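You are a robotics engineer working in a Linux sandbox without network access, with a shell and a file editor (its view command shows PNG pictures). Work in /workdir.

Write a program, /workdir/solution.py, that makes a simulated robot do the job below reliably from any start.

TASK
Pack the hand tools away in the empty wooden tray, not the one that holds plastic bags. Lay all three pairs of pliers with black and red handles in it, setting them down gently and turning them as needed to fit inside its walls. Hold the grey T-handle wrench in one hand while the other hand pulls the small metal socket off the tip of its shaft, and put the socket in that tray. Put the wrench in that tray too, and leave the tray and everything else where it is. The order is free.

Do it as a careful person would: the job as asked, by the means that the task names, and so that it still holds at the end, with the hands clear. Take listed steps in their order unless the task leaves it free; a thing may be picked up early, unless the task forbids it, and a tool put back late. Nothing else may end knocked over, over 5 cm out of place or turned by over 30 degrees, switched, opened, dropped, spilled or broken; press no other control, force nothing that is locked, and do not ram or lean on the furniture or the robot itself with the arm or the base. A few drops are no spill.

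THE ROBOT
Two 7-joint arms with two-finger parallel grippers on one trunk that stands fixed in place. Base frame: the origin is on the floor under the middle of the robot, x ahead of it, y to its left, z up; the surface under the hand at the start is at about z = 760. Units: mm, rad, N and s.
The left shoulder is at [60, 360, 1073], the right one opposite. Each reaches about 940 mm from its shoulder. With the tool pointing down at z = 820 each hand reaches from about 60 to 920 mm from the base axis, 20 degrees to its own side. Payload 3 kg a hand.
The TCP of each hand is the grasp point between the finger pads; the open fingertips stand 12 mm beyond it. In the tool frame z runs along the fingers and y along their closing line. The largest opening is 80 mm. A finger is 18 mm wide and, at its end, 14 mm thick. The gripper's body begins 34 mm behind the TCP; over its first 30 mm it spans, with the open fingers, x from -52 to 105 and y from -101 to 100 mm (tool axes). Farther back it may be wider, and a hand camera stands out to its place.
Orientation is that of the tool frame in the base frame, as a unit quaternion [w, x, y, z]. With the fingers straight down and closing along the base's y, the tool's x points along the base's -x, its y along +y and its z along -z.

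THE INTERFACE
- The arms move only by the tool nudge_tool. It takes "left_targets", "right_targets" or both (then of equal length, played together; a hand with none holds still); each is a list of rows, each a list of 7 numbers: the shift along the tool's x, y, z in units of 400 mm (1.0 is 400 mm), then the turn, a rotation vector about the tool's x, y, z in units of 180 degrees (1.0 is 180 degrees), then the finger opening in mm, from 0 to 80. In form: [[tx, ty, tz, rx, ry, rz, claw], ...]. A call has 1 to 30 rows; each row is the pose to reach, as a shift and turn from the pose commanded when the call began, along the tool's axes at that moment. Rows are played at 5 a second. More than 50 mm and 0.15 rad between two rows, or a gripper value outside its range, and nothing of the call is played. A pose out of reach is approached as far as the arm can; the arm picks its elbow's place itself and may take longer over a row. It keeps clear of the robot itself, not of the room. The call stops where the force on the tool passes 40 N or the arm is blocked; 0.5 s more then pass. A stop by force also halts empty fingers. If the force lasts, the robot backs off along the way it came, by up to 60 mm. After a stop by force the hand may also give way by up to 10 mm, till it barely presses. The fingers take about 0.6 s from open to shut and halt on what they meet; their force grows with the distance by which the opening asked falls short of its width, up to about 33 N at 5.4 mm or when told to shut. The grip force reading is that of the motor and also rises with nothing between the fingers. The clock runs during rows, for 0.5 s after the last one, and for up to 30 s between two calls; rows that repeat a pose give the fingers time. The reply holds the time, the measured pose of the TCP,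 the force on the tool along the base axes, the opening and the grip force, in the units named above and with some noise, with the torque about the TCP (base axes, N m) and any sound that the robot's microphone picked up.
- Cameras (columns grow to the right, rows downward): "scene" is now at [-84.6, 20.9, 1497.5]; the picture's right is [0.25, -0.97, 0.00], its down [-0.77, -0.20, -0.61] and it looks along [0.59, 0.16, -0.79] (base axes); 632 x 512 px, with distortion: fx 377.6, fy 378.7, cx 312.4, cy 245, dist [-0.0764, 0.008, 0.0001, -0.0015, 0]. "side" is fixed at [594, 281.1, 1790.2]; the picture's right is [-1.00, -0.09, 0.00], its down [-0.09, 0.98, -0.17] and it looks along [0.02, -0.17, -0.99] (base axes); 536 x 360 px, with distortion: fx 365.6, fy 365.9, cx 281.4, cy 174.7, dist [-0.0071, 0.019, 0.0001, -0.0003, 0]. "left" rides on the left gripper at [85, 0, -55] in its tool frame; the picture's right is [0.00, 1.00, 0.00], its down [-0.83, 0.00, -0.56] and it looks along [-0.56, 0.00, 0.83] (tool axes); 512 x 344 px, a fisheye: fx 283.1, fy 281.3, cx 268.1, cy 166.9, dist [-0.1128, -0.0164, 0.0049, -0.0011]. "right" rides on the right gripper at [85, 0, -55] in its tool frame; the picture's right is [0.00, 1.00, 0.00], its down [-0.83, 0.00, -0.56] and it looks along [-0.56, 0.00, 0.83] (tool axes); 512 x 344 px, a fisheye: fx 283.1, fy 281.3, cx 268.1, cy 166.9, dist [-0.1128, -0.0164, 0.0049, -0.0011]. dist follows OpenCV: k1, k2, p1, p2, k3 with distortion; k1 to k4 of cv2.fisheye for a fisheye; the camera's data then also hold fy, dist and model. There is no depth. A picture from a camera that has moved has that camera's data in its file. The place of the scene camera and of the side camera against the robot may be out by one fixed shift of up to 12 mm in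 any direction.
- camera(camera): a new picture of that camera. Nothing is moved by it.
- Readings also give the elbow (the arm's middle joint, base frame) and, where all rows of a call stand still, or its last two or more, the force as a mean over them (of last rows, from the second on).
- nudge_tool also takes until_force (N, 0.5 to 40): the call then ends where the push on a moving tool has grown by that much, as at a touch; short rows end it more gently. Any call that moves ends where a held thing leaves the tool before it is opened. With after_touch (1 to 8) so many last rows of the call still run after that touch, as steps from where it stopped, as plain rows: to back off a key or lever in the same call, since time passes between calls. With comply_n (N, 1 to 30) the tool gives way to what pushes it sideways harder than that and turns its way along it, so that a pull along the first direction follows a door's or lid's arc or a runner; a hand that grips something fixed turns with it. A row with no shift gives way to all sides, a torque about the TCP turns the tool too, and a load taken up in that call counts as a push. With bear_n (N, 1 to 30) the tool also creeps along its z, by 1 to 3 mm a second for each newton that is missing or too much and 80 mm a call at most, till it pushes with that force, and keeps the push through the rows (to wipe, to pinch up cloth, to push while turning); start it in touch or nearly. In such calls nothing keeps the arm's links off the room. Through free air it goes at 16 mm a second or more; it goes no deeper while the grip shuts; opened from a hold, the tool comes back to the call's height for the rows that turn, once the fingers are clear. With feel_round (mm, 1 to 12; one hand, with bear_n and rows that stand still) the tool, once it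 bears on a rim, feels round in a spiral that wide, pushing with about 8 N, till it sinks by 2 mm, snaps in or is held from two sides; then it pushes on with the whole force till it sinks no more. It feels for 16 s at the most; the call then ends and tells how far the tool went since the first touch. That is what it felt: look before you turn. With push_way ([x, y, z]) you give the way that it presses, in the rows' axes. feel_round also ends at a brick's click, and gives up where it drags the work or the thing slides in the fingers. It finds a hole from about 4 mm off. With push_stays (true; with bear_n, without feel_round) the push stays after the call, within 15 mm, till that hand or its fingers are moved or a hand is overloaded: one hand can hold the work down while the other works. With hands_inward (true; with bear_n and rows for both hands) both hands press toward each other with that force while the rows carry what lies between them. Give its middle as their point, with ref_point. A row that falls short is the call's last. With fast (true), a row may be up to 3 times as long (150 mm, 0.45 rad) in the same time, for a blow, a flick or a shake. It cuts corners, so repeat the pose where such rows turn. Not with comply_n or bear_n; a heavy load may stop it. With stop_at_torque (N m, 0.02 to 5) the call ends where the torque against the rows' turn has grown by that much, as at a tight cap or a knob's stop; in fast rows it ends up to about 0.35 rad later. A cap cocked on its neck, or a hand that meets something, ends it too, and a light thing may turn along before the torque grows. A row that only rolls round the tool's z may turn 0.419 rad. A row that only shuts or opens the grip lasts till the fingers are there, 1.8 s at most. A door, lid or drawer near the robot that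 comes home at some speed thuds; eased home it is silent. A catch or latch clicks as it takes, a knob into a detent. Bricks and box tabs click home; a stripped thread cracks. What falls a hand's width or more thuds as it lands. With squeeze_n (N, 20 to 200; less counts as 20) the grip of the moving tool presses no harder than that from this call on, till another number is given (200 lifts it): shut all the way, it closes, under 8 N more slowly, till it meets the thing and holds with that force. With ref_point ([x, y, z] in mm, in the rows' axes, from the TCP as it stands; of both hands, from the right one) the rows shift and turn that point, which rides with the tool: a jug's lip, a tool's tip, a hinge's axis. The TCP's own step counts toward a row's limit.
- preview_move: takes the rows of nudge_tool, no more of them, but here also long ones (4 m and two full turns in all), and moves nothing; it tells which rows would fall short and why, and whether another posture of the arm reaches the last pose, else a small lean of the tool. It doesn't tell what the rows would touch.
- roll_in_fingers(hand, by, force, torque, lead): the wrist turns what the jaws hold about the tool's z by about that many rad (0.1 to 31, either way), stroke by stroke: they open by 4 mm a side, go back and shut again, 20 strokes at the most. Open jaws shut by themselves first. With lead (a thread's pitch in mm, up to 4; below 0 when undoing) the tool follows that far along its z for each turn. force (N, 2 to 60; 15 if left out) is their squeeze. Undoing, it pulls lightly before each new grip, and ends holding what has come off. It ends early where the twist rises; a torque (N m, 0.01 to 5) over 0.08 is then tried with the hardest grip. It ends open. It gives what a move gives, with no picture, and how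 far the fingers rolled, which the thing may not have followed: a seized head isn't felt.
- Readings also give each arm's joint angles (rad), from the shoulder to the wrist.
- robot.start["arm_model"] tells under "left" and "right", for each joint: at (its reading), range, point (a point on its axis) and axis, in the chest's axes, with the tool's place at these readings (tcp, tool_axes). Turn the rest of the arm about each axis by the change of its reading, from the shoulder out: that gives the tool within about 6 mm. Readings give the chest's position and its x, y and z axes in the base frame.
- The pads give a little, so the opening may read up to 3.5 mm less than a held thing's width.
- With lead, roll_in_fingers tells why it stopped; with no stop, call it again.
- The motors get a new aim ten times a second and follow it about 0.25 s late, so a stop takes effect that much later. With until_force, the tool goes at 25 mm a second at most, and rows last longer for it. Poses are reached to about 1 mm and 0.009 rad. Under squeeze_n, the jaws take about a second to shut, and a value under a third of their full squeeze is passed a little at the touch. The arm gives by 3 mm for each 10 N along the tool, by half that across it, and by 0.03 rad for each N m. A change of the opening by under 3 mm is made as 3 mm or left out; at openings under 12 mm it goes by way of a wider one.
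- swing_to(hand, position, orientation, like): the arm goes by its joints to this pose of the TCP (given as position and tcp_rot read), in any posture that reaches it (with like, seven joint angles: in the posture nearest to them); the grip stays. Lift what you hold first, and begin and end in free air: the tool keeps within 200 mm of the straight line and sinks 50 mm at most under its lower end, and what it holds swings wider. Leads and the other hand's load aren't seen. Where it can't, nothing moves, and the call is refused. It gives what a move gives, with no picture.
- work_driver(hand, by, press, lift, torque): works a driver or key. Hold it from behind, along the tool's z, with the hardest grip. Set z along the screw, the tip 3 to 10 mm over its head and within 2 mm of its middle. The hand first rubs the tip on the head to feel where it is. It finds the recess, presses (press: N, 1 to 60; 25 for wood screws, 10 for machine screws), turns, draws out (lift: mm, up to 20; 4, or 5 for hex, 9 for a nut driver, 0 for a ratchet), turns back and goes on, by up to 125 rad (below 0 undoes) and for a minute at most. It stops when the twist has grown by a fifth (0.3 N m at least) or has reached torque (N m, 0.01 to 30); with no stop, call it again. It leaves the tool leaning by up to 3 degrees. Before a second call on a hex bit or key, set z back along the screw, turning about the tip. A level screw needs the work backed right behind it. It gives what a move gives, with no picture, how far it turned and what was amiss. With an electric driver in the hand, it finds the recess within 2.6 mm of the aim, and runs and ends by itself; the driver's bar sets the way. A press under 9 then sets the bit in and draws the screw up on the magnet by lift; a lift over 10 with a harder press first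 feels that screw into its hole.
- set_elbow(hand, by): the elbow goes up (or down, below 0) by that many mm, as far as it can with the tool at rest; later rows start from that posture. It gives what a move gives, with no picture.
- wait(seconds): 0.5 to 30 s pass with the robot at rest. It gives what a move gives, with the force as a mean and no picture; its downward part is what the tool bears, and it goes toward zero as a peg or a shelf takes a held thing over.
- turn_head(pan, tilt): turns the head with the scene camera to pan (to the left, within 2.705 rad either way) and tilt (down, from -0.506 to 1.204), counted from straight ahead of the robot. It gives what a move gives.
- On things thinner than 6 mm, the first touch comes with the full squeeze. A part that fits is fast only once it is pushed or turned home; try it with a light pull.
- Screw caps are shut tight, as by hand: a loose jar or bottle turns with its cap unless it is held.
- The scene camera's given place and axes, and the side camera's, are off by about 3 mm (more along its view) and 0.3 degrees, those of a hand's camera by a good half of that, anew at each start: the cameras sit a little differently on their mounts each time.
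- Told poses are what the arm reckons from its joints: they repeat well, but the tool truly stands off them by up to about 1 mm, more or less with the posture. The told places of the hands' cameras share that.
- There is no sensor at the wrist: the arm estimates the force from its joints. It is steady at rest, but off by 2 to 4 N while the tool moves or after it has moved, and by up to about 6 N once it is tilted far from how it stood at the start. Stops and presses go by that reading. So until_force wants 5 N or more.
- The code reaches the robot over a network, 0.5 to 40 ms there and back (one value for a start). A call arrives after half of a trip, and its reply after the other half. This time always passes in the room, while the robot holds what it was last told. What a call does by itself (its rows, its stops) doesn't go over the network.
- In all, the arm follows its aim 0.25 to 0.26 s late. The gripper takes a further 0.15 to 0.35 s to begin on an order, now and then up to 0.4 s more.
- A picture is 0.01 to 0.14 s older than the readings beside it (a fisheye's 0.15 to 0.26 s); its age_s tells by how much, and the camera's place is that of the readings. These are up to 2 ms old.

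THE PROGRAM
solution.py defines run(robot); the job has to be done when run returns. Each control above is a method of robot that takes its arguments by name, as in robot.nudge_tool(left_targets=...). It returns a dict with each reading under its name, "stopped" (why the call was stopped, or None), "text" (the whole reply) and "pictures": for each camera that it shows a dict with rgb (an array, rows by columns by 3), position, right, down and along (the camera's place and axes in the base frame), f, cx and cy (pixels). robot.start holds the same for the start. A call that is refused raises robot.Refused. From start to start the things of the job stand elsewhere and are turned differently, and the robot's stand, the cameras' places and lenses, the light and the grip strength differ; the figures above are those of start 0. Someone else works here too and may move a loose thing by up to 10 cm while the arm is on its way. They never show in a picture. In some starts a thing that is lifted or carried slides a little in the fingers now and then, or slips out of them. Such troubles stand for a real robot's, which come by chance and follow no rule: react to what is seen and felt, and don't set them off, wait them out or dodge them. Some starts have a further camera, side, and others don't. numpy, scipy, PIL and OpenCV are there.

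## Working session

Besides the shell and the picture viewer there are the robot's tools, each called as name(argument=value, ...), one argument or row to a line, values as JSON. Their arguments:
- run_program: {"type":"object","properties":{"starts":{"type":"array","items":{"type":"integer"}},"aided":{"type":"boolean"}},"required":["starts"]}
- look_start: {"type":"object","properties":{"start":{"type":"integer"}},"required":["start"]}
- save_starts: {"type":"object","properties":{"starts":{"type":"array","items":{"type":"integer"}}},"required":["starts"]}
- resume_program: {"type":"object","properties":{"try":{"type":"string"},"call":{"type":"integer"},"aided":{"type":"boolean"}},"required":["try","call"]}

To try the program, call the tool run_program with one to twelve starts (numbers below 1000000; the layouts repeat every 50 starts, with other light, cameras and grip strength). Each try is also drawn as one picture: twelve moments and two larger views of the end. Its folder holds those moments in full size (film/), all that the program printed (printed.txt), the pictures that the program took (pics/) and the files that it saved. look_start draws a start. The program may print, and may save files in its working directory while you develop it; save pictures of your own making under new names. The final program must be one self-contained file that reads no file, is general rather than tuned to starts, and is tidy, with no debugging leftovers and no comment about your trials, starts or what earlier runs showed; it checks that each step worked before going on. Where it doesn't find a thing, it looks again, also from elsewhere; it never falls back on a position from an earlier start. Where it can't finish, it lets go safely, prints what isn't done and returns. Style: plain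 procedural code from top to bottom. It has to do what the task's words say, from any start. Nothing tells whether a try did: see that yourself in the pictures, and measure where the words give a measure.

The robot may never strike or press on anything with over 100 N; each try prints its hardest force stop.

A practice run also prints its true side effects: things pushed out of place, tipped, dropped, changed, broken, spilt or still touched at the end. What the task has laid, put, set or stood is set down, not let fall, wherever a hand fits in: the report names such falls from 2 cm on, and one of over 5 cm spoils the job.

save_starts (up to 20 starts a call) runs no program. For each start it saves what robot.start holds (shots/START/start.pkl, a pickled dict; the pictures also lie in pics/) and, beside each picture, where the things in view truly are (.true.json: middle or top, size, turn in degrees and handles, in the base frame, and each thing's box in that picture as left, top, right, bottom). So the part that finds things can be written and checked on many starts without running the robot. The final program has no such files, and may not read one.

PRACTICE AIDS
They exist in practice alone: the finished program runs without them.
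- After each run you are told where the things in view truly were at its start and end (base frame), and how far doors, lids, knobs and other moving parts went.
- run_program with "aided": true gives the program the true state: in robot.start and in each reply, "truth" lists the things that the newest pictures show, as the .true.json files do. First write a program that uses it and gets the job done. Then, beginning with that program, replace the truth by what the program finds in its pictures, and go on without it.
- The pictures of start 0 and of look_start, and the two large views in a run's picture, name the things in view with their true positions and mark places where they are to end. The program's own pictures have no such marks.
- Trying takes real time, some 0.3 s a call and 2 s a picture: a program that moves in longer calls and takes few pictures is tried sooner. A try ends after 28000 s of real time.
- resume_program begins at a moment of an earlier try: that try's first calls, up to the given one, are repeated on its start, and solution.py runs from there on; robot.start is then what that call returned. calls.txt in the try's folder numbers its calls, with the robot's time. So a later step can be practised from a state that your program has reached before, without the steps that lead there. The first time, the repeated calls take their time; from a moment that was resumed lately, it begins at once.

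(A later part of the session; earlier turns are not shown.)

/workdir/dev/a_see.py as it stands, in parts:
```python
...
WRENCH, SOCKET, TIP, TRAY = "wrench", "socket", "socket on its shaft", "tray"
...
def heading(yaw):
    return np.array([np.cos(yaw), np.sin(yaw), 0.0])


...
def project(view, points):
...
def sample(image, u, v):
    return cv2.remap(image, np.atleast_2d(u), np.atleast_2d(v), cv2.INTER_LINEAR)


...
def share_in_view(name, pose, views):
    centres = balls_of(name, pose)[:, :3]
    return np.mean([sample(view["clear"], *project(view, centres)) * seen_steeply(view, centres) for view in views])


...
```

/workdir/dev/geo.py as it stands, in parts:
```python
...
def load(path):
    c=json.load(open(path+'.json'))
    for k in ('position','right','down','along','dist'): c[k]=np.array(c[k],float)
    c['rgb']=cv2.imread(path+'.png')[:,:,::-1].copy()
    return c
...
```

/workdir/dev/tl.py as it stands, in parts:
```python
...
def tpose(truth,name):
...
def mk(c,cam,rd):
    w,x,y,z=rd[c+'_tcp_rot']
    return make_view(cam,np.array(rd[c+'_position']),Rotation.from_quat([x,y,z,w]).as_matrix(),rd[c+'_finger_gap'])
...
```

```bash
cd /workdir && sed -n 420,900p dev/b_act.py
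```

```text
# ---------------------------------------------------------------- handling

def grasp(job, hand, name, pose, grip):
    """Checks from just above that the thing is still there and shuts the fingers on it; True if they hold it."""
    tool = grip_tool(hand, pose, grip)
    opening = job["opening"][hand] = min(opening_for(name, pose, tool), 80)
    if not travel(job, hand, at_height(tool, tool[2] + 60)):
        return False
    seen, score = refine(name, pose, [look(job, hand)], 0.7, fixed=(2, 4, 5), least=0.4)
    if score < GOOD_MATCH or np.linalg.norm(seen[:2] - pose[:2]) > 8:
        return False
    tool = grip_tool(hand, seen, grip)
    move(job, hand, at_height(tool, tool[2] + 45), 10)
    if feel_down(job, hand, tool) > 4:
        return False
    set_fingers(job, hand, 0)
    if not 6 < finger_gap(job, hand) < opening - 7:
        set_fingers(job, hand, opening)
        return False
    name = SOCKET if name == TIP else name
    job["known"].pop(name, None)
    job["laid"].discard(name)
    job["held"][hand] = {"name": name, "opening": min(finger_gap(job, hand) + 13, 80),
                         "stand": SHAPES[name]["rest"] + grip[3]}
    note_held(job, hand, seen)
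    return True


def lift(job, hand):
    """Raises what a hand has grasped and sees how it hangs; True if it is still held."""
    move(job, hand, at_height(tool_pose(job, hand), CARRY), 12)
    if job["held"][hand]:
        check_in_hand(job, hand)
    return job["held"][hand] is not None


def release(job, hand):
    held = job["held"][hand]
    job["known"][held["name"]] = held_pose(job, hand)
    job["held"][hand] = None
    set_fingers(job, hand, held["opening"])
    move(job, hand, at_height(tool_pose(job, hand), CARRY), 12)


def set_down(job, hand, tool, ground, highest):
    """Lowers the held thing till it touches and lets go, unless it is stopped too high; True if it let go."""
    left_over = feel_down(job, hand, at_height(tool, ground + job["held"][hand]["stand"] - 3))
    if job["held"][hand] is None or left_over > highest:
        return False
    release(job, hand)
    return True


def lay_on_table(job, hand):
    for attempt in range(3):
        if job["held"][hand]:
            tool = plan_table(job, hand, load_of(job, job["held"][hand]["name"]), np.radians(np.arange(0, 360, 15)))
            travel(job, hand, at_height(tool, CARRY))
        if job["held"][hand] and not set_down(job, hand, tool, TABLE, 14 if attempt < 2 else np.inf):
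            job["clutter"] |= np.linalg.norm(GRID - tool[:2], axis=2) < 25


def lay_in_tray(job):
    """Lays what the left hand holds in the tray, or on the table if that cannot be done now."""
    name = job["held"]["left"]["name"]
    for attempt in range(5):
        tool = plan_tray(job, name) if job["held"]["left"] else None
        if tool is None:
            break
        if not travel(job, "left", at_height(tool, CARRY)):
            continue
        if not tray_still_there(job, [check_in_hand(job, "left")]):
            locate_tray(job)
            continue
        if wall_margin(job["tray"], load_of(job, name), [*tool[:4], 0, 0, 0])[0] < 2:
            continue
        if set_down(job, "left", tool, FLOOR, 22):
            job["laid"].add(name)
            return
    lay_on_table(job, "left")


def fetch(job, hand, name):
    """Picks up a thing that was just located; True if the hand holds it.

    Where only the other hand has a good grip, that one moves the thing into reach instead.
    """
    misses = job["misses"].get(name, 0)
    variety = 1.5 * max(misses - 1, 0)
    score, grip = best_grip(job, hand, name, variety)
    other_score, other_grip = best_grip(job, other_hand(hand), name, variety)
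    leans = lean_needed(hand, job["known"][name]) > lean_needed(other_hand(hand), job["known"][name]) + (0.02 if misses > 1 else 0.09)
    taker = hand
    if other_grip and (grip is None or leans or score < other_score - 6):
        taker, grip = other_hand(hand), other_grip
    if grip is None:
        return False
    park(job, other_hand(taker))
    if not (grasp(job, taker, name, job["known"][name], grip) and lift(job, taker)):
        job["misses"][name] = misses + 1
        return False
    if taker != hand:
        lay_on_table(job, taker)
    return taker == hand


def pack(job, name):
    """Works on a loose thing till it is seen lying in the tray."""
    for _ in range(8):
        if not locate(job, "left", name):
            return
        if in_tray(job, name) and (name in job["laid"] or best_grip(job, "left", name)[0] < -4):
            return
        if fetch(job, "left", name):
            lay_in_tray(job)


def see_socket_on_shaft(job, height):
    """The socket's pose on the wrench that the right hand holds up, or None."""
    wrench = held_pose(job, "right")
    views = look_twice(job, "left", socket_seat(wrench)[:3] - 15 * heading(wrench[3]), height, wrench[3])
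    seats = [socket_seat(wrench + [0, 0, 0, 0, pitch, 0, 0]) for pitch in (0, -0.07, -0.14, 0.07)]
    pose, _ = max((refine(TIP, seat, views, 1.3) for seat in seats), key=lambda fit: fit[1])
    return pose if match(SOCKET, pose, views)[0] > 0.7 * GOOD_MATCH else None


def draw_socket(job):
    """Pulls the socket off the wrench that the right hand holds up."""
    pulled = False
    for height in (100, 85, 115, 100):
        if job["held"]["right"] is None:
            break
        pose = see_socket_on_shaft(job, height)
        if pose is None and pulled:
            job["socket_off"] = True
            return
        if pose is None or not grasp(job, "left", TIP, pose, (-4, 0, 0, 4)):
            continue
        pulled = True
        way = pose[:3] - held_pose(job, "right")[:3]
        way = np.array([*way / np.linalg.norm(way), 0, 0, 0])
        start = tool_pose(job, "left")
        if move(job, "left", start + 42 * way, 3) and job["held"]["left"] and job["held"]["right"]:
            job["socket_off"] = True
            move(job, "left", at_height(start + 100 * way, CARRY), 15)
            return
        if job["held"]["left"] and job["held"]["right"]:
            release(job, "left")
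    if job["held"]["left"]:
        set_down(job, "left", tool_pose(job, "left"), TABLE, np.inf)
    job["known"].pop(SOCKET, None)


def pull_socket(job):
    """Holds the wrench in the right hand, pulls the socket with the left and lays the wrench down."""
    for _ in range(7):
        if job["socket_off"] or not locate(job, "right", WRENCH):
            return
        if not fetch(job, "right", WRENCH):
            continue
        load = load_of(job, WRENCH)
        load = np.vstack([load, load[-3] + [*(load[-3, :2] - load[-6, :2]) * -2.5, 0, 12]])
        tool = plan_table(job, "right", load, np.radians([-75, -60, -45]) - job["held"]["right"]["pose"][3])
        if travel(job, "right", at_height(tool, TABLE + 75)):
            draw_socket(job)
        if job["held"]["left"] is None:
            park(job, "left")
        lay_on_table(job, "right")


def do_job(job):
    """Does the whole job; gives the names of the things that are not seen in the tray at the end."""
    loose = list(PLIERS) + [WRENCH]
    for x in (660, 820, 480):
        if job["tray"] is None or any(name not in job["known"] for name in loose):
            survey(job, [name for name in loose if name not in job["known"]], x)
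    if job["tray"] is None or not locate_tray(job):
        print("The empty tray was not found.")
        return TOOLS
    waiting = list(PLIERS)
    while waiting:
        waiting.sort(key=lambda name: ease_of_taking(job, name))
        pack(job, waiting.pop())
    pull_socket(job)
    if job["held"]["left"]:
        park(job, "right")
        lay_in_tray(job)
    if job["socket_off"]:
        pack(job, SOCKET)
    pack(job, WRENCH)
    missing = not_in_tray(job)
    for name in missing:
        if name != SOCKET or job["socket_off"]:
            pack(job, name)
    return not_in_tray(job) if missing else missing


def ease_of_taking(job, name):
    if name not in job["known"]:
        return -np.inf
    return max(best_grip(job, hand, name)[0] for hand in SIDE) + job["known"][name][2]


def not_in_tray(job):
    """Looks at the tray and gives the names of the things that are not seen lying in it."""
    locate_tray(job)
    point = np.array([*job["tray"][:2], TABLE])
    views = look_twice(job, "left", point, 200, from_shoulder("left", point)[1])
    found = find(job, {name: job["known"].get(name) for name in TOOLS}, views)
    job["known"].update({name: pose for name, (pose, _) in found.items()})
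    return [name for name in TOOLS if name not in found or not in_tray(job, name)]


def run(robot):
    job = {"robot": robot, "reading": robot.start, "opening": {"left": 80, "right": 80},
           "held": {"left": None, "right": None}, "known": {}, "laid": set(), "misses": {},
           "tray": None, "clutter": np.ones(GRID.shape[:2], bool), "socket_off": False}
    try:
        missing = do_job(job)
    except robot.Refused as refusal:
        print("The robot refused a move:", refusal)
        missing = [name for name in TOOLS if name not in job["laid"]]
    for hand in SIDE:
        if job["held"][hand]:
            set_down(job, hand, tool_pose(job, hand), TABLE, np.inf)
        park(job, hand)
    if not job["socket_off"]:
        print("Not done: the socket is still on the wrench.")
    for name in missing:
        print(f"Not done: the {name} was not seen lying in the tray.")
    if job["socket_off"] and not missing:
        print("All tools are in the tray.")
```

```bash
cd /workdir && cat dev/c_dev.py dev/tl.py dev/build.sh dev/lg.sh dev/show.py
```

```text
# ======== practice harness (not part of the final program)
import pickle, time, traceback
exec_tl = None
DEV = {"pics": [], "truth": [], "job": None}
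def dlog(*a):
    job = DEV["job"]
    print("%6.1f" % (job["reading"]["time_s"] if job else 0), *a, file=open("log.txt", "a"))
def fmt(v):
    if isinstance(v, np.ndarray) and v.ndim == 1 and len(v) in (6, 7):
        return "[%.0f %.0f %.1f|%s]" % (*v[:3], " ".join("%.0f" % a for a in np.degrees(v[3:])))
    if isinstance(v, np.ndarray): return str(v.round(1)) if v.size < 8 else "arr"
    if isinstance(v, (float, np.floating)): return "%.2f" % v
    if isinstance(v, dict): return "" if "robot" in v else "view" if "maps" in v else "{" + ", ".join(f"{k[:5]}:{fmt(x)}" for k, x in v.items()) + "}"
    if isinstance(v, (list, tuple)): return "(" + " ".join(fmt(x) for x in v) + ")"
    return str(v)
def wrap_log(fname, before=False):
    f = globals()[fname]
    def g(*a, **k):
        if a and isinstance(a[0], dict) and "robot" in a[0]: DEV["job"] = a[0]
        if before: dlog(">", fname, *[fmt(x) for x in a])
        t = time.process_time(); r = f(*a, **k)
        dlog(" ", fname, *([] if before else [fmt(x) for x in a]), "->", fmt(r), *(["cpu %.1f" % (time.process_time() - t)] if fname.startswith("plan") else []))
        return r
    globals()[fname] = g
_nudge = nudge
def nudge(job, hand, rows, **o):
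    DEV["job"] = job
    r = _nudge(job, hand, rows, **o); R = job["reading"]
    if R["stopped"] or not np.any(rows[-1]):
        dlog("    nudge", hand, fmt(tool_pose(job, hand)), "F", R[hand + "_contact_force"], "gap", R[hand + "_finger_gap"], R[hand + "_gripper_force"], (R["stopped"] or "")[:90])
    return r
_move = move
def move(job, hand, goal, step=35.0, **o):
    r = _move(job, hand, goal, step, **o); R = job["reading"]
    if not r and not R["stopped"]: dlog("    SHORT", hand, fmt(np.array(goal)), fmt(tool_pose(job, hand)), R[hand + "_joint angles"])
    if step == 3: dlog("    pull", fmt(tool_pose(job, hand)), R["left_contact_force"], R["right_contact_force"], R["left_finger_gap"], R["right_finger_gap"])
    return r
def look(job, hand):
    r = job["robot"].camera(camera=hand)
    picture = r["pictures"][hand]
    DEV["truth"] = r.get("truth") or []
    DEV["pics"].append((hand, picture, DEV["truth"], {k: v for k, v in job["reading"].items() if k.startswith(hand) or k == "time_s"},
                        {k: v for k, v in job["known"].items()}, job["tray"], {h: (v["name"], held_pose(job, h)) for h, v in job["held"].items() if v}))
    view = make_view(picture, *tool_frame(job, hand), finger_gap(job, hand)); view["id"] = len(DEV["pics"]) - 1
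    return view
_find_things = find_things
def find_things(expected, views, tray, *a):
    r = _find_things(expected, views, tray, *a)
    truth = sum([DEV["pics"][v["id"]][2] for v in views], [])
    dlog("  find", [v["id"] for v in views], "missing", [n for n in expected if n not in r], *["\n           %-6s %.2f %s err %s" % (n[:6], s, fmt(p), err(p, tpose(truth, n))) for n, (p, s) in r.items()])
    return r
_refine = refine
def refine(name, pose, views, size=1.0, fixed=(), least=0.7):
    r = _refine(name, pose, views, size, fixed, least)
    if (len(views) == 1 and name != TRAY) or (name == TIP and abs(pose[4] - held_pose(DEV["job"], "right")[4]) < 0.01):
        dlog("    fit", name[:6], [v["id"] for v in views], "%.2f" % r[1], fmt(np.array(pose)), "->", fmt(r[0]), "err", err(r[0], tpose(DEV["truth"], name)))
    return r
_find_tray = find_tray
def find_tray(views):
    r = _find_tray(views); truth = sum([DEV["pics"][v["id"]][2] for v in views], [])
    dlog("  tray", [v["id"] for v in views], None if r is None else (fmt(r), "%.2f" % match(TRAY, r, views, least=.4)[0], err(r, tpose(truth, TRAY))))
    return r
for _n in ("pack", "pull_socket", "grasp", "lay_in_tray", "lay_on_table", "not_in_tray", "draw_socket"): wrap_log(_n, True)
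for _n in ("plan_tray", "feel_down", "tray_still_there"): wrap_log(_n)
_plan_table = plan_table
def plan_table(job, hand, load, yaws):
    r = _plan_table(job, hand, load, yaws)
    room = room_round(obstacles(job), job["clutter"] | (wall_room(job["tray"], GRID) > -WALL - 12))
    gap = (room.take(cells_of(placed(load[:, :3], 0, [*r[:4], 0, 0, 0]))) - load[:, 3]).min()
    dlog("  plan_table", hand, fmt(r), "gap %.0f" % gap)
    return r
_run = run
def run(robot):
    try:
        _run(robot)
    except Exception:
        dlog(traceback.format_exc()); print(traceback.format_exc()[-600:])
    pickle.dump(DEV["pics"], open("pics.pkl", "wb"))
    if DEV["job"] and DEV["job"]["clutter"] is not None: cv2.imwrite("clutter.png", DEV["job"]["clutter"][::-1].astype("u1") * 255)
TN={LONG:'long-nose pliers',FLAT:'flat-nose pliers',SMALL:'small end pliers',WRENCH:'t-handle wrench',SOCKET:'nut socket',TIP:'nut socket',TRAY:'large wooden tray'}
def tpose(truth,name):
    T={t['name']:t for t in truth if 'centre' in t}; n=TN[name]
    if n not in T: return None
    t=T[n]; yaw=np.radians(t['yaw'])
    if name in PLIERS:
        if n+' handle' not in T: return None
        h=T[n+' handle']; o=np.radians(h['now'])
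        return np.array([*h['pivot'],yaw-o/2*np.sign(-h['axis'][2]),np.radians(t['tilt']),0,o])
    yaw+=np.pi/2; p=np.array(t['centre'])
    if name==WRENCH: p=p+48*np.array([np.cos(yaw),np.sin(yaw),0.03])
    if name==TRAY: p[2]=RIM
    return np.array([*p,yaw,0,0,0])
def mk(c,cam,rd):
    w,x,y,z=rd[c+'_tcp_rot']
    return make_view(cam,np.array(rd[c+'_position']),Rotation.from_quat([x,y,z,w]).as_matrix(),rd[c+'_finger_gap'])
def err(p,t):
    if t is None: return 'no truth'
    d=p-t; d[3]=(d[3]+np.pi)%(2*np.pi)-np.pi
    return '[%.1f %.1f %.1f] y%.0f p%.0f r%.0f o%.0f'%(*d[:3],*np.degrees([d[3],p[4],p[5],d[6]]))
def draw(rgb,view,found,z=2):
    im=cv2.resize(np.clip(rgb*1.3*(0.5+0.5*view['clear'][...,None]),0,255).astype('u1'),None,fx=z,fy=z,interpolation=cv2.INTER_CUBIC)
    for i,(n,p) in enumerate(found.items()):
        pr=SHAPES[n]['probes']; c=placed(pr[:,:3],pr[:,8],p)[0]; d=placed(pr[:,3:6],pr[:,8],p,False)[0]
        o=np.cross(view['eye']-c,-d); o/=np.linalg.norm(o,axis=1,keepdims=True)
        u,v=project(view,c+o*pr[:,6:7]); col={LONG:(0,255,0),FLAT:(0,255,255),SMALL:(255,255,0),WRENCH:(255,0,255),SOCKET:(255,255,255),TIP:(255,255,255),TRAY:(0,128,255)}[n]
        for a,b in zip(u,v): cv2.circle(im,(int((a+.5)*z),int((b+.5)*z)),1,col,-1)
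        cv2.putText(im,'%s %.2f'%(n[:5],match(n,p,[view])[0]),(5,15+15*i),0,.5,col)
    return im
cd /workdir
if [ "$1" = final ]; then cat dev/a_see.py dev/b_act.py > solution.py
else (cat dev/a_see.py dev/b_act.py; echo; sed '/^def draw/,$d' dev/tl.py; cat dev/c_dev.py) > solution.py; fi
python -c "import solution" && wc -l solution.py; rm -rf __pycache__
# lg.sh run from to : compact log
awk -v a=$2 -v b=$3 '{ if ($1+0>0) t=$1+0; if (t>=a && t<=b) print }' runs/$1/log.txt | grep -v -e '-> None' | sed -e 's/  */ /g' -e 's/stopped in row//' -e 's/the force on the tool changed by as much.*/touch/' -e 's/ pliers//g' | cut -c1-170
import sys,pickle
exec(open('dev/a_see.py').read()); exec(open('dev/tl.py').read())
# show.py run idx... : pictures with the poses known just after them
P=pickle.load(open(f'runs/{sys.argv[1]}/pics.pkl','rb')); ims=[]
z=float(sys.argv[2])
for i in map(int,sys.argv[3:]):
    h,cam,tr,rd,known,tray,held=P[i]; v=mk(h,cam,rd)
    k=dict(P[min(i+1,len(P)-1)][4]); k.update({n:p for n,p in held.values()})
    if tray is not None: k[TRAY]=tray
    im=draw(cam['rgb'],v,k,z); cv2.putText(im,str(i),(im.shape[1]-40,20),0,.6,(255,255,255)); ims.append(im)
n=2 if z>1.3 else 3
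while len(ims)%n: ims.append(ims[0]*0)
cv2.imwrite('dev/v.png',np.vstack([np.hstack(ims[i:i+n]) for i in range(0,len(ims),n)])[:,:,::-1])
```

```bash
cd /workdir && for s in 1 2 3 15 36 38; do echo == $s; grep -n -e '  tray' -e not_in_tray runs/010_start$s/log.txt | cut -c1-170; done
```

```text
== 1
8:  14.2   tray [0, 1, 2, 3] ('[740 280 810.0|107 0 0 0]', '0.60', '[-0.7 -0.4 0.0] y0 p0 r0 o0')
9:  19.9   tray [4, 5] ('[741 278 810.0|107 0 0 0]', '0.81', '[-0.3 -2.3 0.0] y0 p0 r0 o0')
25:  45.0   tray_still_there  (view) -> True
57:  98.5   tray_still_there  (view) -> True
79: 133.5   tray_still_there  (view) -> True
115: 214.7   tray_still_there  (view) -> True
137: 250.3   tray_still_there  (view) -> True
148: 262.9 > not_in_tray 
149: 267.5   tray [47, 48] ('[741 277 810.0|107 0 0 0]', '0.82', '[0.2 -3.2 0.0] y0 p0 r0 o0')
156: 271.3   not_in_tray -> ()
== 2
9:  15.2   tray [0, 1, 2, 3] ('[844 250 810.0|4 0 0 0]', '0.45', '[1.8 -0.7 0.0] y1 p0 r0 o0')
10:  22.7   tray [4, 5] ('[844 250 810.0|3 0 0 0]', '0.76', '[2.2 -1.2 0.0] y0 p0 r0 o0')
42:  88.2   tray_still_there  (view) -> True
79: 168.4   tray_still_there  (view) -> True
115: 245.6   tray_still_there  (view) -> True
150: 328.9   tray_still_there  (view) -> True
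173: 363.7   tray_still_there  (view) -> True
184: 380.2 > not_in_tray 
185: 384.4   tray [56, 57] ('[927 178 810.0|93 0 0 0]', '0.36', '[85.3 -72.5 0.0] y90 p0 r0 o0')
192: 388.2   not_in_tray -> (long-nose pliers flat-nose pliers small pliers socket wrench)
531: 957.8 > not_in_tray 
532: 965.1   tray [157, 158] ('[845 256 810.0|2 0 0 0]', '0.77', '[4.3 0.8 0.0] y-0 p0 r0 o0')
538: 969.3   not_in_tray -> (socket wrench)
== 3
10:  14.0   tray [0, 1, 2, 3] ('[633 183 810.0|6 0 0 0]', '0.63', '[0.5 -2.9 0.0] y-0 p0 r0 o0')
11:  19.9   tray [4, 5] ('[633 184 810.0|6 0 0 0]', '0.79', '[0.8 -1.7 0.0] y-0 p0 r0 o0')
27:  46.9   tray_still_there  (view) -> True
51:  90.3   tray_still_there  (view) -> True
73: 131.3   tray_still_there  (view) -> True
116: 220.8   tray_still_there  (view) -> True
138: 255.3   tray_still_there  (view) -> True
150: 271.9 > not_in_tray 
151: 276.2   tray [46, 47] ('[716 115 810.0|96 0 0 0]', '0.37', '[83.9 -71.2 0.0] y90 p0 r0 o0')
157: 280.7   not_in_tray -> (flat-nose pliers small pliers wrench)
223: 424.9   tray_still_there  (view) -> True
256: 484.4   tray_still_there  (view) -> True
277: 527.0   tray_still_there  (view) -> True
282: 533.2   tray_still_there  (view) -> True
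287: 539.4   tray_still_there  (view) -> True
292: 545.5   tray_still_there  (view) -> True
297: 551.6   tray_still_there  (view) -> True
326: 602.8   tray_still_there  (view) -> True
331: 608.9   tray_still_there  (view) -> True
336: 614.8   tray_still_there  (view) -> True
341: 620.9   tray_still_there  (view) -> True
346: 626.7   tray_still_there  (view) -> True
376: 681.0   tray_still_there  (view) -> True
381: 687.0   tray_still_there  (view) -> True
386: 693.1   tray_still_there  (view) -> True
391: 699.2   tray_still_there  (view) -> True
396: 705.4   tray_still_there  (view) -> True
417: 740.3   tray_still_there  (view) -> True
422: 746.4   tray_still_there  (view) -> True
427: 752.5   tray_still_there  (view) -> True
432: 758.6   tray_still_there  (view) -> True
437: 764.6   tray_still_there  (view) -> True
458: 797.5   tray_still_there  (view) -> True
463: 803.7   tray_still_there  (view) -> True
468: 809.8   tray_still_there  (view) -> True
473: 815.9   tray_still_there  (view) -> True
478: 822.1   tray_still_there  (view) -> True
498: 856.9   tray_still_there  (view) -> True
503: 863.1   tray_still_there  (view) -> True
508: 869.1   tray_still_there  (view) -> True
513: 875.3   tray_still_there  (view) -> True
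518: 881.5   tray_still_there  (view) -> True
539: 916.3   tray_still_there  (view) -> True
544: 922.4   tray_still_there  (view) -> True
549: 928.6   tray_still_there  (view) -> True
554: 934.9   tray_still_there  (view) -> True
559: 941.1   tray_still_there  (view) -> True
580: 973.9   tray_still_there  (view) -> True
585: 980.1   tray_still_there  (view) -> True
590: 986.3   tray_still_there  (view) -> True
595: 992.6   tray_still_there  (view) -> True
600: 998.7   tray_still_there  (view) -> True
612:1016.1 > not_in_tray 
613:1020.0   tray [154, 155] ('[633 179 810.0|7 0 0 0]', '0.88', '[-0.0 -1.8 0.0] y0 p0 r0 o0')
619:1024.2   not_in_tray -> (flat-nose pliers socket wrench)
== 15
11:  13.1   tray [0, 1, 2, 3] ('[682 369 810.0|172 0 0 0]', '0.64', '[0.2 1.4 0.0] y180 p0 r0 o0')
12:  19.1   tray [4, 5] ('[682 370 810.0|172 0 0 0]', '0.87', '[-0.5 2.2 0.0] y180 p0 r0 o0')
28:  43.8   tray_still_there  (view) -> True
49:  77.9   tray_still_there  (view) -> True
70: 112.2   tray_still_there  (view) -> True
104: 193.3   tray_still_there  (view) -> True
125: 227.7   tray_still_there  (view) -> True
135: 239.7 > not_in_tray 
136: 243.9   tray [44, 45] ('[746 283 810.0|81 0 0 0]', '0.31', '[64.3 -85.4 0.0] y89 p0 r0 o0')
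143: 248.0   not_in_tray -> (long-nose pliers flat-nose pliers socket wrench)
347: 474.1   tray_still_there  (view) -> False
348: 479.5   tray [105, 106] ('[681 360 810.0|174 0 0 0]', '0.86', '[0.1 2.2 0.0] y180 p0 r0 o0')
350: 482.6   tray_still_there  (view) -> True
361: 493.6 > not_in_tray 
362: 497.6   tray [110, 111] None
363: 502.6   tray [112, 113] ('[611 444 810.0|84 0 0 0]', '0.31', '[-70.1 85.8 0.0] y90 p0 r0 o0')
369: 507.1   not_in_tray -> (flat-nose pliers small pliers socket wrench)
== 36
8:  14.0   tray [0, 1, 2, 3] ('[728 218 810.0|74 0 0 0]', '0.63', '[1.7 -0.8 0.0] y0 p0 r0 o0')
9:  19.7   tray [4, 5] ('[728 219 810.0|74 0 0 0]', '0.56', '[2.0 -0.4 0.0] y0 p0 r0 o0')
41:  80.0   tray_still_there  (view) -> True
90: 173.0   tray_still_there  (view) -> True
126: 251.4   tray_still_there  (view) -> True
162: 336.3   tray_still_there  (view) -> True
189: 391.4   tray_still_there  (view) -> True
201: 405.0 > not_in_tray 
202: 409.6   tray [62, 63] ('[727 219 810.0|74 0 0 0]', '0.64', '[0.9 -0.5 0.0] y0 p0 r0 o0')
209: 413.3   not_in_tray -> (socket)
215: 417.7 > not_in_tray 
216: 422.0   tray [68, 69] ('[574 265 810.0|74 0 0 0]', '0.62', '[-151.8 45.8 0.0] y-0 p0 r0 o0')
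222: 426.4   not_in_tray -> (long-nose pliers flat-nose pliers small pliers wrench)
== 38
11:  13.5   tray [0, 1, 2, 3] ('[884 328 810.0|165 0 0 0]', '0.43', '[1.4 -0.4 0.0] y-0 p0 r0 o0')
12:  20.4   tray [4, 5] ('[884 327 810.0|165 0 0 0]', '0.90', '[0.6 -0.6 0.0] y0 p0 r0 o0')
28:  44.9   tray_still_there  (view) -> True
49:  84.6   tray_still_there  (view) -> True
70: 124.6   tray_still_there  (view) -> True
106: 210.1   tray_still_there  (view) -> True
128: 245.7   tray_still_there  (view) -> True
140: 262.8 > not_in_tray 
141: 267.3   tray [44, 45] ('[883 329 810.0|165 0 0 0]', '0.93', '[0.4 0.1 0.0] y0 p0 r0 o0')
148: 271.1   not_in_tray -> (socket)
167: 294.1 > not_in_tray 
168: 298.4   tray [64, 65] ('[883 328 810.0|165 0 0 0]', '0.88', '[0.5 -0.6 0.0] y0 p0 r0 o0')
175: 302.1   not_in_tray -> ()
```

```bash
cd /workdir && python dev/show.py 010_start36 1.5 62 63 68 69 && sh dev/lg.sh 010_start36 125 175
```

```text
 125.3 nudge right [670 1 775.5|-0 0 0] F [-0.3, -0.3, -0.2] gap 28.7 0.0 
 137.2 find [21, 22] missing [] 
 flat-n 0.92 [667 -1 767.4|-0 0 0 1] err [0.4 -2.1 0.4] y-0 p0 r0 o1 
 long-n 0.73 [728 151 771.4|74 0 0 2] err [3.1 1.8 0.4] y0 p0 r0 o2 
 wrench 0.66 [711 -61 773.0|13 -4 1 0] err [3.0 -2.4 -0.4] y3 p-4 r1 o0
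 137.2 > grasp left flat-nose [667 -1 767.4|-0 0 0 1] (2 0 0 7.50)
 141.0 fit flat-n [23] 0.95 [667 -1 767.4|-0 0 0 1] -> [668 -1 767.4|0 0 0 1] err [0.5 -1.5 0.4] y0 p0 r0 o1
 146.2 feel_down left [670 -1 774.9|0 0 -0] -> 1.50
 147.5 nudge left [670 -0 776.1|0 0 0] F [0.4, 0.5, 4.2] gap 0.0 31.5 
 148.9 nudge left [670 -0 776.3|0 0 0] F [0.2, 0.2, 5.1] gap 30.0 0.1 
 148.9 grasp -> False
 153.9 find [24, 25] missing [] 
 flat-n 0.94 [615 -28 767.4|327 0 0 1] err [-0.2 -1.5 0.4] y-1 p0 r0 o1 
 long-n 0.72 [728 152 771.4|75 0 0 2] err [3.3 2.8 0.4] y1 p0 r0 o2 
 wrench 0.66 [710 -59 774.4|13 -4 1 0] err [1.8 -0.7 1.0] y3 p-4 r1 o0
 153.9 > grasp left flat-nose [615 -28 767.4|327 0 0 1] (2 0 0 7.50)
 157.6 fit flat-n [26] 0.91 [615 -28 767.4|327 0 0 1] -> [615 -29 767.4|328 0 0 1] err [-0.3 -1.7 0.4] y-0 p0 r0 o1
 162.9 feel_down left [616 -30 774.9|328 0 -0] -> 0.60
 164.2 nudge left [617 -30 775.5|-32 0 -0] F [0.1, 0.2, 2.3] gap 15.8 41.1 
 164.2 grasp -> True
 166.3 fit flat-n [27] 0.95 [614 -29 849.8|-32 -0 0 1] -> [613 -30 854.1|-33 -0 0 0] err [-0.9 -1.8 4.1] y-1 p-0 r0 o0
 166.3 > lay_in_tray 
 166.3 plan_tray flat-nose -> [718 292 0.0|194 0 -0] cpu 1.9
 173.0 fit flat-n [28] 0.98 [720 296 854.5|-166 0 0 0] -> [719 295 854.5|-166 0 0 0] err [0.7 0.9 4.5] y-1 p0 r0 o0
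 173.0 tray_still_there (view) -> True
```

View /workdir/dev/v.png

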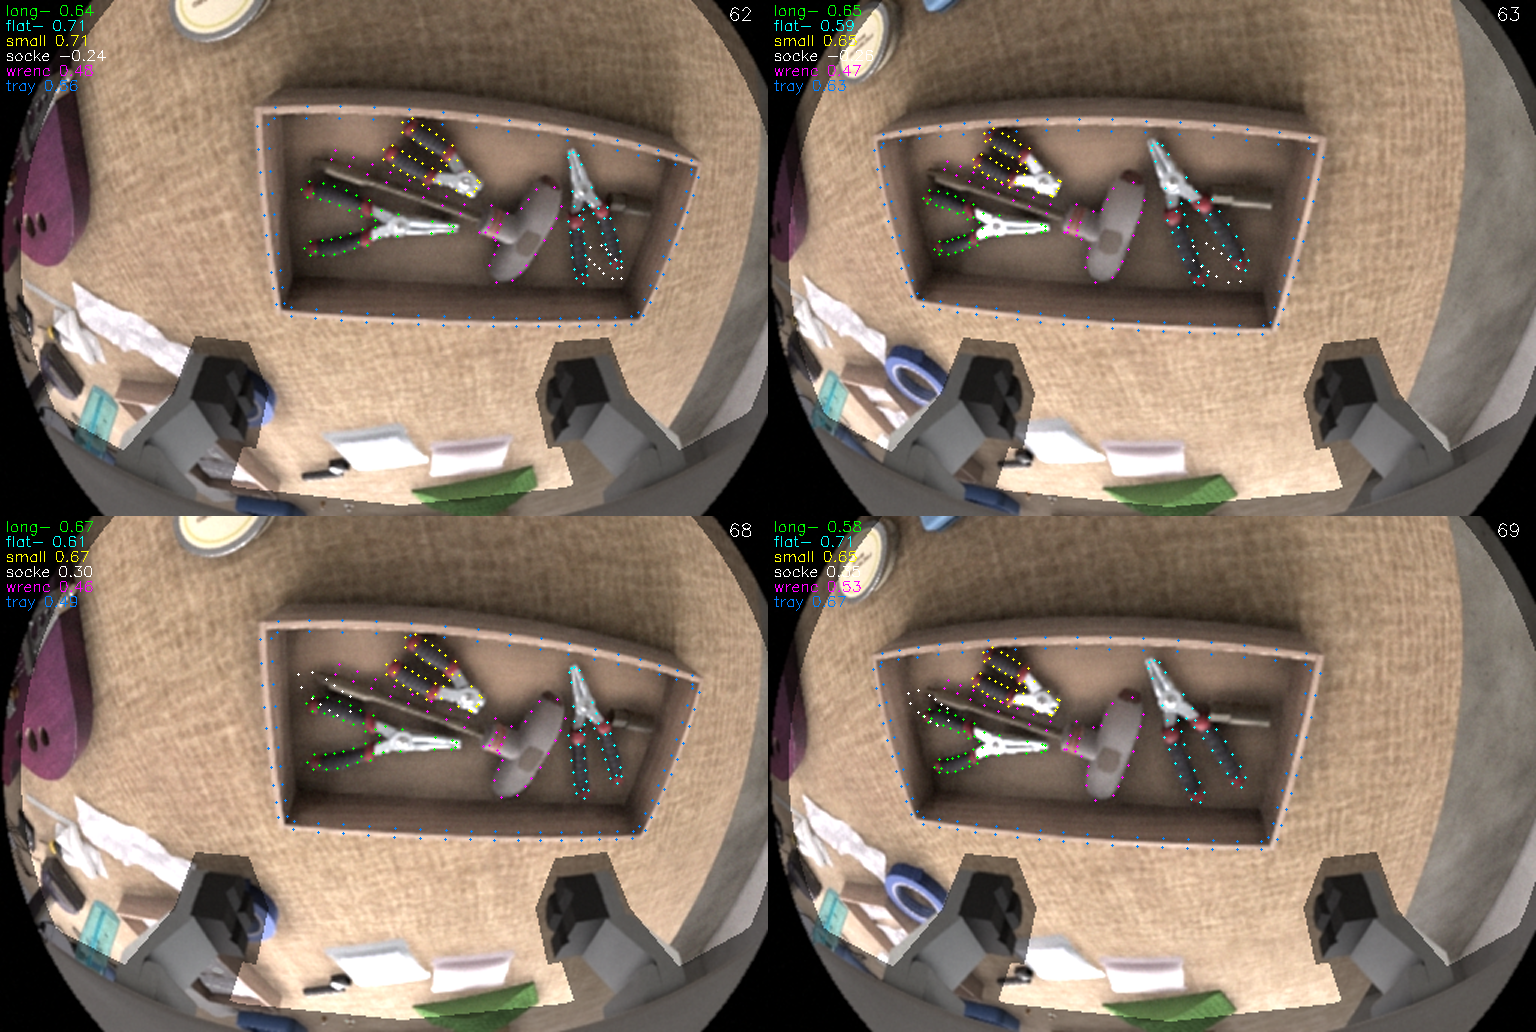

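```bash
cd /workdir && cat dev/sock.py dev/sock2.py; ls runs/*/pics.pkl
```

```text
import sys,pickle,glob
exec(open('dev/a_see.py').read()); exec(open('dev/tl.py').read())
rows=[]
for f in sorted(glob.glob('runs/009*/pics.pkl')+glob.glob('runs/010*/pics.pkl')):
    P=pickle.load(open(f,'rb')); cats={'table':[],'air':[],'tray':[]}
    for i,(h,cam,tr,rd,known,tray,held) in enumerate(P):
        p=tpose(tr,SOCKET)
        if p is None or any(n==SOCKET for n,_ in held.values()): continue
        v=mk(h,cam,rd)
        if share_in_view(SOCKET,p,[v])<1: continue
        cats['air' if p[2]>800 else 'tray' if p[2]>770.5 else 'table'].append((v,cam,p,i))
    row=[]
    for c,n in (('table',2),('air',2),('tray',6)):
        L=cats[c]; L=[L[k] for k in np.unique(np.linspace(0,len(L)-1,n).astype(int))] if L else []
        for v,cam,p,i in L:
            A,B=np.meshgrid(np.arange(-45,45,.5),np.arange(-25,25,.5))
            pts=p[:3]+A[...,None]*heading(p[3])+B[...,None]*heading(p[3]+np.pi/2)
            u,w=project(v,pts); im=sample(cam['rgb'],u,w); im=np.clip(im*(130/np.median(im)),0,255).astype('u1')
            cv2.putText(im,str(i),(2,12),0,.4,(255,255,255)); row.append(im)
        row+=[np.zeros((100,180,3),'u1')]*(n-len(L))
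    rows.append(np.hstack(row))
cv2.imwrite('dev/v.png',np.vstack(rows)[:,:,::-1])
import sys,pickle,glob
exec(open('dev/a_see.py').read()); exec(open('dev/tl.py').read())
for f in sorted(glob.glob('runs/009*/pics.pkl')+glob.glob('runs/010*/pics.pkl')):
    P=pickle.load(open(f,'rb')); cats={'table':[],'air':[],'tray':[]}
    for i,(h,cam,tr,rd,known,tray,held) in enumerate(P[:50]):
        p=tpose(tr,SOCKET)
        if p is None or any(n==SOCKET for n,_ in held.values()): continue
        v=mk(h,cam,rd)
        if share_in_view(SOCKET,p,[v])<1: continue
        log=np.log(cv2.GaussianBlur(cam['rgb'].astype('f4'),(0,0),1.2)+8)
        F=np.dstack([log.mean(2),log[...,0]-log[...,1],log[...,1]-log[...,2]])
        def at(ys):
            A,B=np.meshgrid(np.arange(-16,8,2.),ys); pts=p[:3]+A[...,None]*heading(p[3])+B[...,None]*heading(p[3]+np.pi/2)
            return sample(F,*project(v,pts)).reshape(-1,3)
        I=at([-5,-2.5,0,2.5,5]); O=at([-15,-13,13,15])
        cats['air' if p[2]>800 else 'tray' if p[2]>770.5 else 'table'].append(np.r_[np.median(I,0)-np.median(O,0),O.std(0)])
    print(f[5:16],*['%s %s sd %s|'%(c,np.median(L,0)[:3].round(2),np.median(L,0)[3:].round(3)) for c,L in cats.items() if L])
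runs/004_start0/pics.pkl
runs/008_start1/pics.pkl
runs/008_start16/pics.pkl
runs/008_start46/pics.pkl
runs/009_start0/pics.pkl
runs/010_start1/pics.pkl
runs/010_start15/pics.pkl
runs/010_start2/pics.pkl
runs/010_start3/pics.pkl
runs/010_start36/pics.pkl
runs/010_start38/pics.pkl
```

```bash
cd /workdir && python dev/sock.py
```

```text
(no output)
```

View /workdir/dev/v.png

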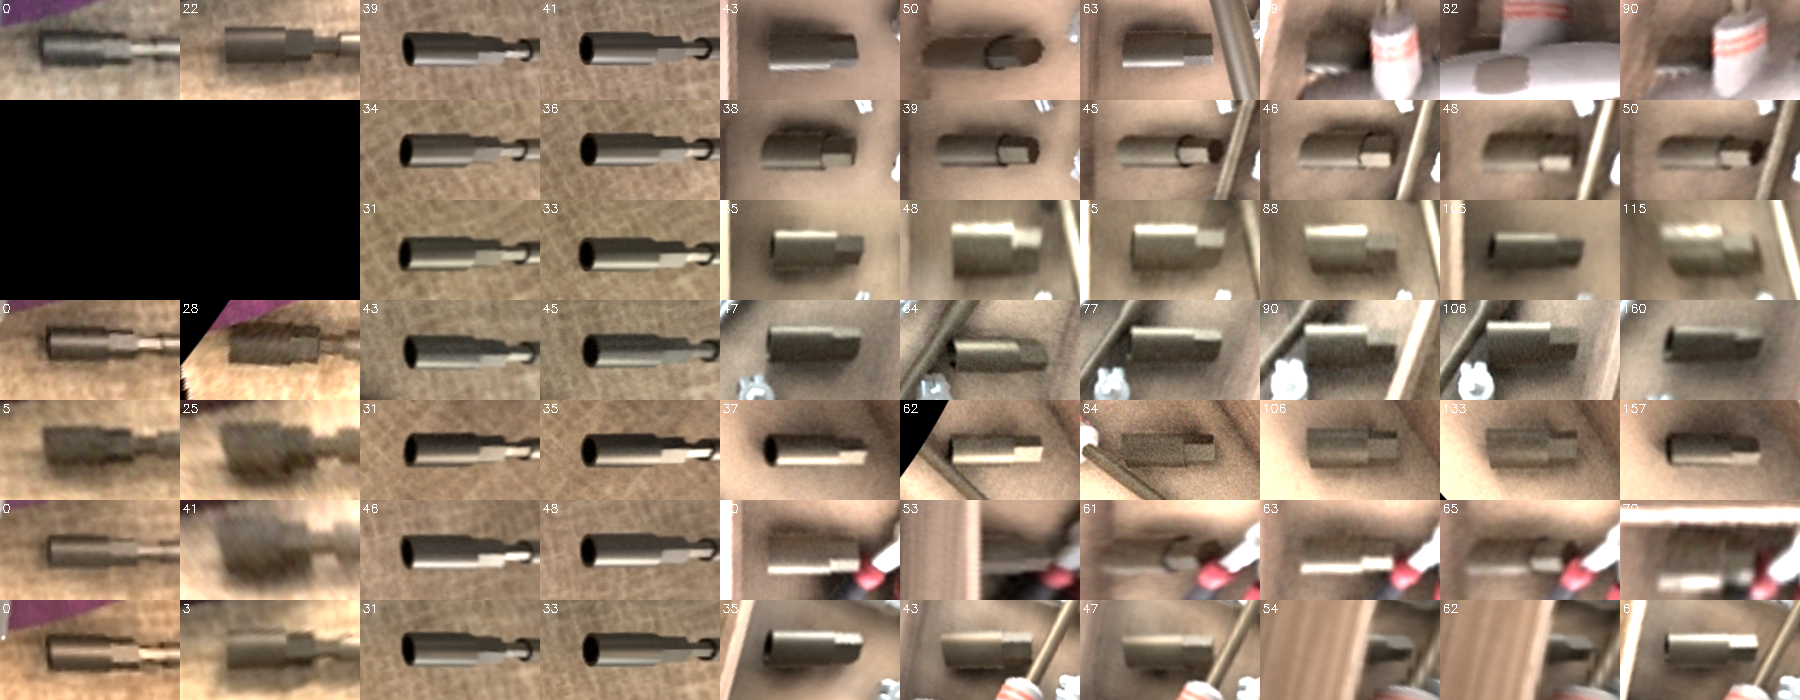

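```bash
cd /workdir && cat > dev/sock3.py <<'EOF'
import sys,pickle,glob
exec(open('dev/a_see.py').read()); exec(open('dev/tl.py').read())
for f in sorted(glob.glob('runs/009*/pics.pkl')+glob.glob('runs/010*/pics.pkl')):
    P=pickle.load(open(f,'rb')); cats={'table':[],'air':[],'tray':[]}
    for i,(h,cam,tr,rd,known,tray,held) in enumerate(P[:66]):
        p=tpose(tr,SOCKET)
        if p is None or any(n==SOCKET for n,_ in held.values()): continue
        v=mk(h,cam,rd)
        if share_in_view(SOCKET,p,[v])<1: continue
        log=np.log(cv2.GaussianBlur(cam['rgb'].astype('f4'),(0,0),1.2)+8)
        F=np.dstack([log.mean(2),log[...,0]-log[...,1],log[...,1]-log[...,2]])
        def at(ys):
            A,B=np.meshgrid(np.arange(-16,8,2.),ys); pts=p[:3]+A[...,None]*heading(p[3])+B[...,None]*heading(p[3]+np.pi/2)
            return sample(F,*project(v,pts)).reshape(-1,3)
        I=at([-5,-2.5,0,2.5,5]); O=at([-15,-13,13,15]); O2=at([-25,-22,22,25])
        cats['air' if p[2]>800 else 'tray' if p[2]>770.5 else 'table'].append(np.r_[np.median(I,0),np.median(O,0),np.median(O2,0)])
    for c,L in cats.items():
        if L: m=np.median(L,0); print(f[5:16],c,len(L),'in',m[:3].round(3),'out-in',(m[3:6]-m[:3]).round(3),'far-in',(m[6:]-m[:3]).round(3))
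EOF
python dev/sock3.py
```

```text
009_start0/ table 7 in [3.904 0.11  0.118] out-in [0.332 0.019 0.021] far-in [0.537 0.031 0.029]
009_start0/ air 3 in [4.415 0.092 0.097] out-in [0.409 0.058 0.054] far-in [0.388 0.06  0.057]
009_start0/ tray 13 in [3.602 0.167 0.159] out-in [ 0.652  0.009 -0.026] far-in [ 0.898  0.009 -0.023]
010_start1/ air 3 in [3.869 0.081 0.115] out-in [0.39  0.074 0.07 ] far-in [0.371 0.074 0.074]
010_start1/ tray 9 in [3.568 0.103 0.135] out-in [ 0.432  0.037 -0.007] far-in [ 0.505  0.038 -0.006]
010_start15 air 3 in [4.092 0.063 0.148] out-in [0.759 0.073 0.078] far-in [0.725 0.073 0.079]
010_start15 tray 15 in [3.973 0.075 0.169] out-in [ 0.169  0.038 -0.002] far-in [0.339 0.044 0.   ]
010_start2/ table 7 in [3.659 0.079 0.174] out-in [0.462 0.029 0.006] far-in [0.73  0.034 0.008]
010_start2/ air 3 in [3.978 0.035 0.103] out-in [0.583 0.087 0.091] far-in [0.564 0.093 0.089]
010_start2/ tray 14 in [3.662 0.099 0.168] out-in [ 0.461 -0.015 -0.049] far-in [ 0.721  0.    -0.041]
010_start3/ table 2 in [3.767 0.135 0.198] out-in [0.283 0.024 0.011] far-in [0.571 0.031 0.016]
010_start3/ air 5 in [4.109 0.092 0.131] out-in [0.585 0.093 0.088] far-in [0.601 0.089 0.084]
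010_start3/ tray 18 in [4.153 0.1   0.136] out-in [-0.003  0.053  0.012] far-in [0.089 0.061 0.025]
010_start36 table 15 in [3.834 0.117 0.151] out-in [0.373 0.031 0.017] far-in [0.576 0.036 0.02 ]
010_start36 air 3 in [3.991 0.087 0.103] out-in [0.64  0.073 0.078] far-in [0.675 0.074 0.081]
010_start36 tray 9 in [3.723 0.149 0.166] out-in [ 0.367  0.014 -0.032] far-in [ 0.591  0.022 -0.025]
010_start38 table 3 in [4.058 0.165 0.192] out-in [0.221 0.045 0.048] far-in [0.43  0.044 0.013]
010_start38 air 3 in [4.109 0.087 0.15 ] out-in [0.375 0.057 0.05 ] far-in [0.358 0.059 0.051]
010_start38 tray 19 in [4.017 0.103 0.16 ] out-in [ 0.188  0.045 -0.005] far-in [ 0.413  0.039 -0.012]
```

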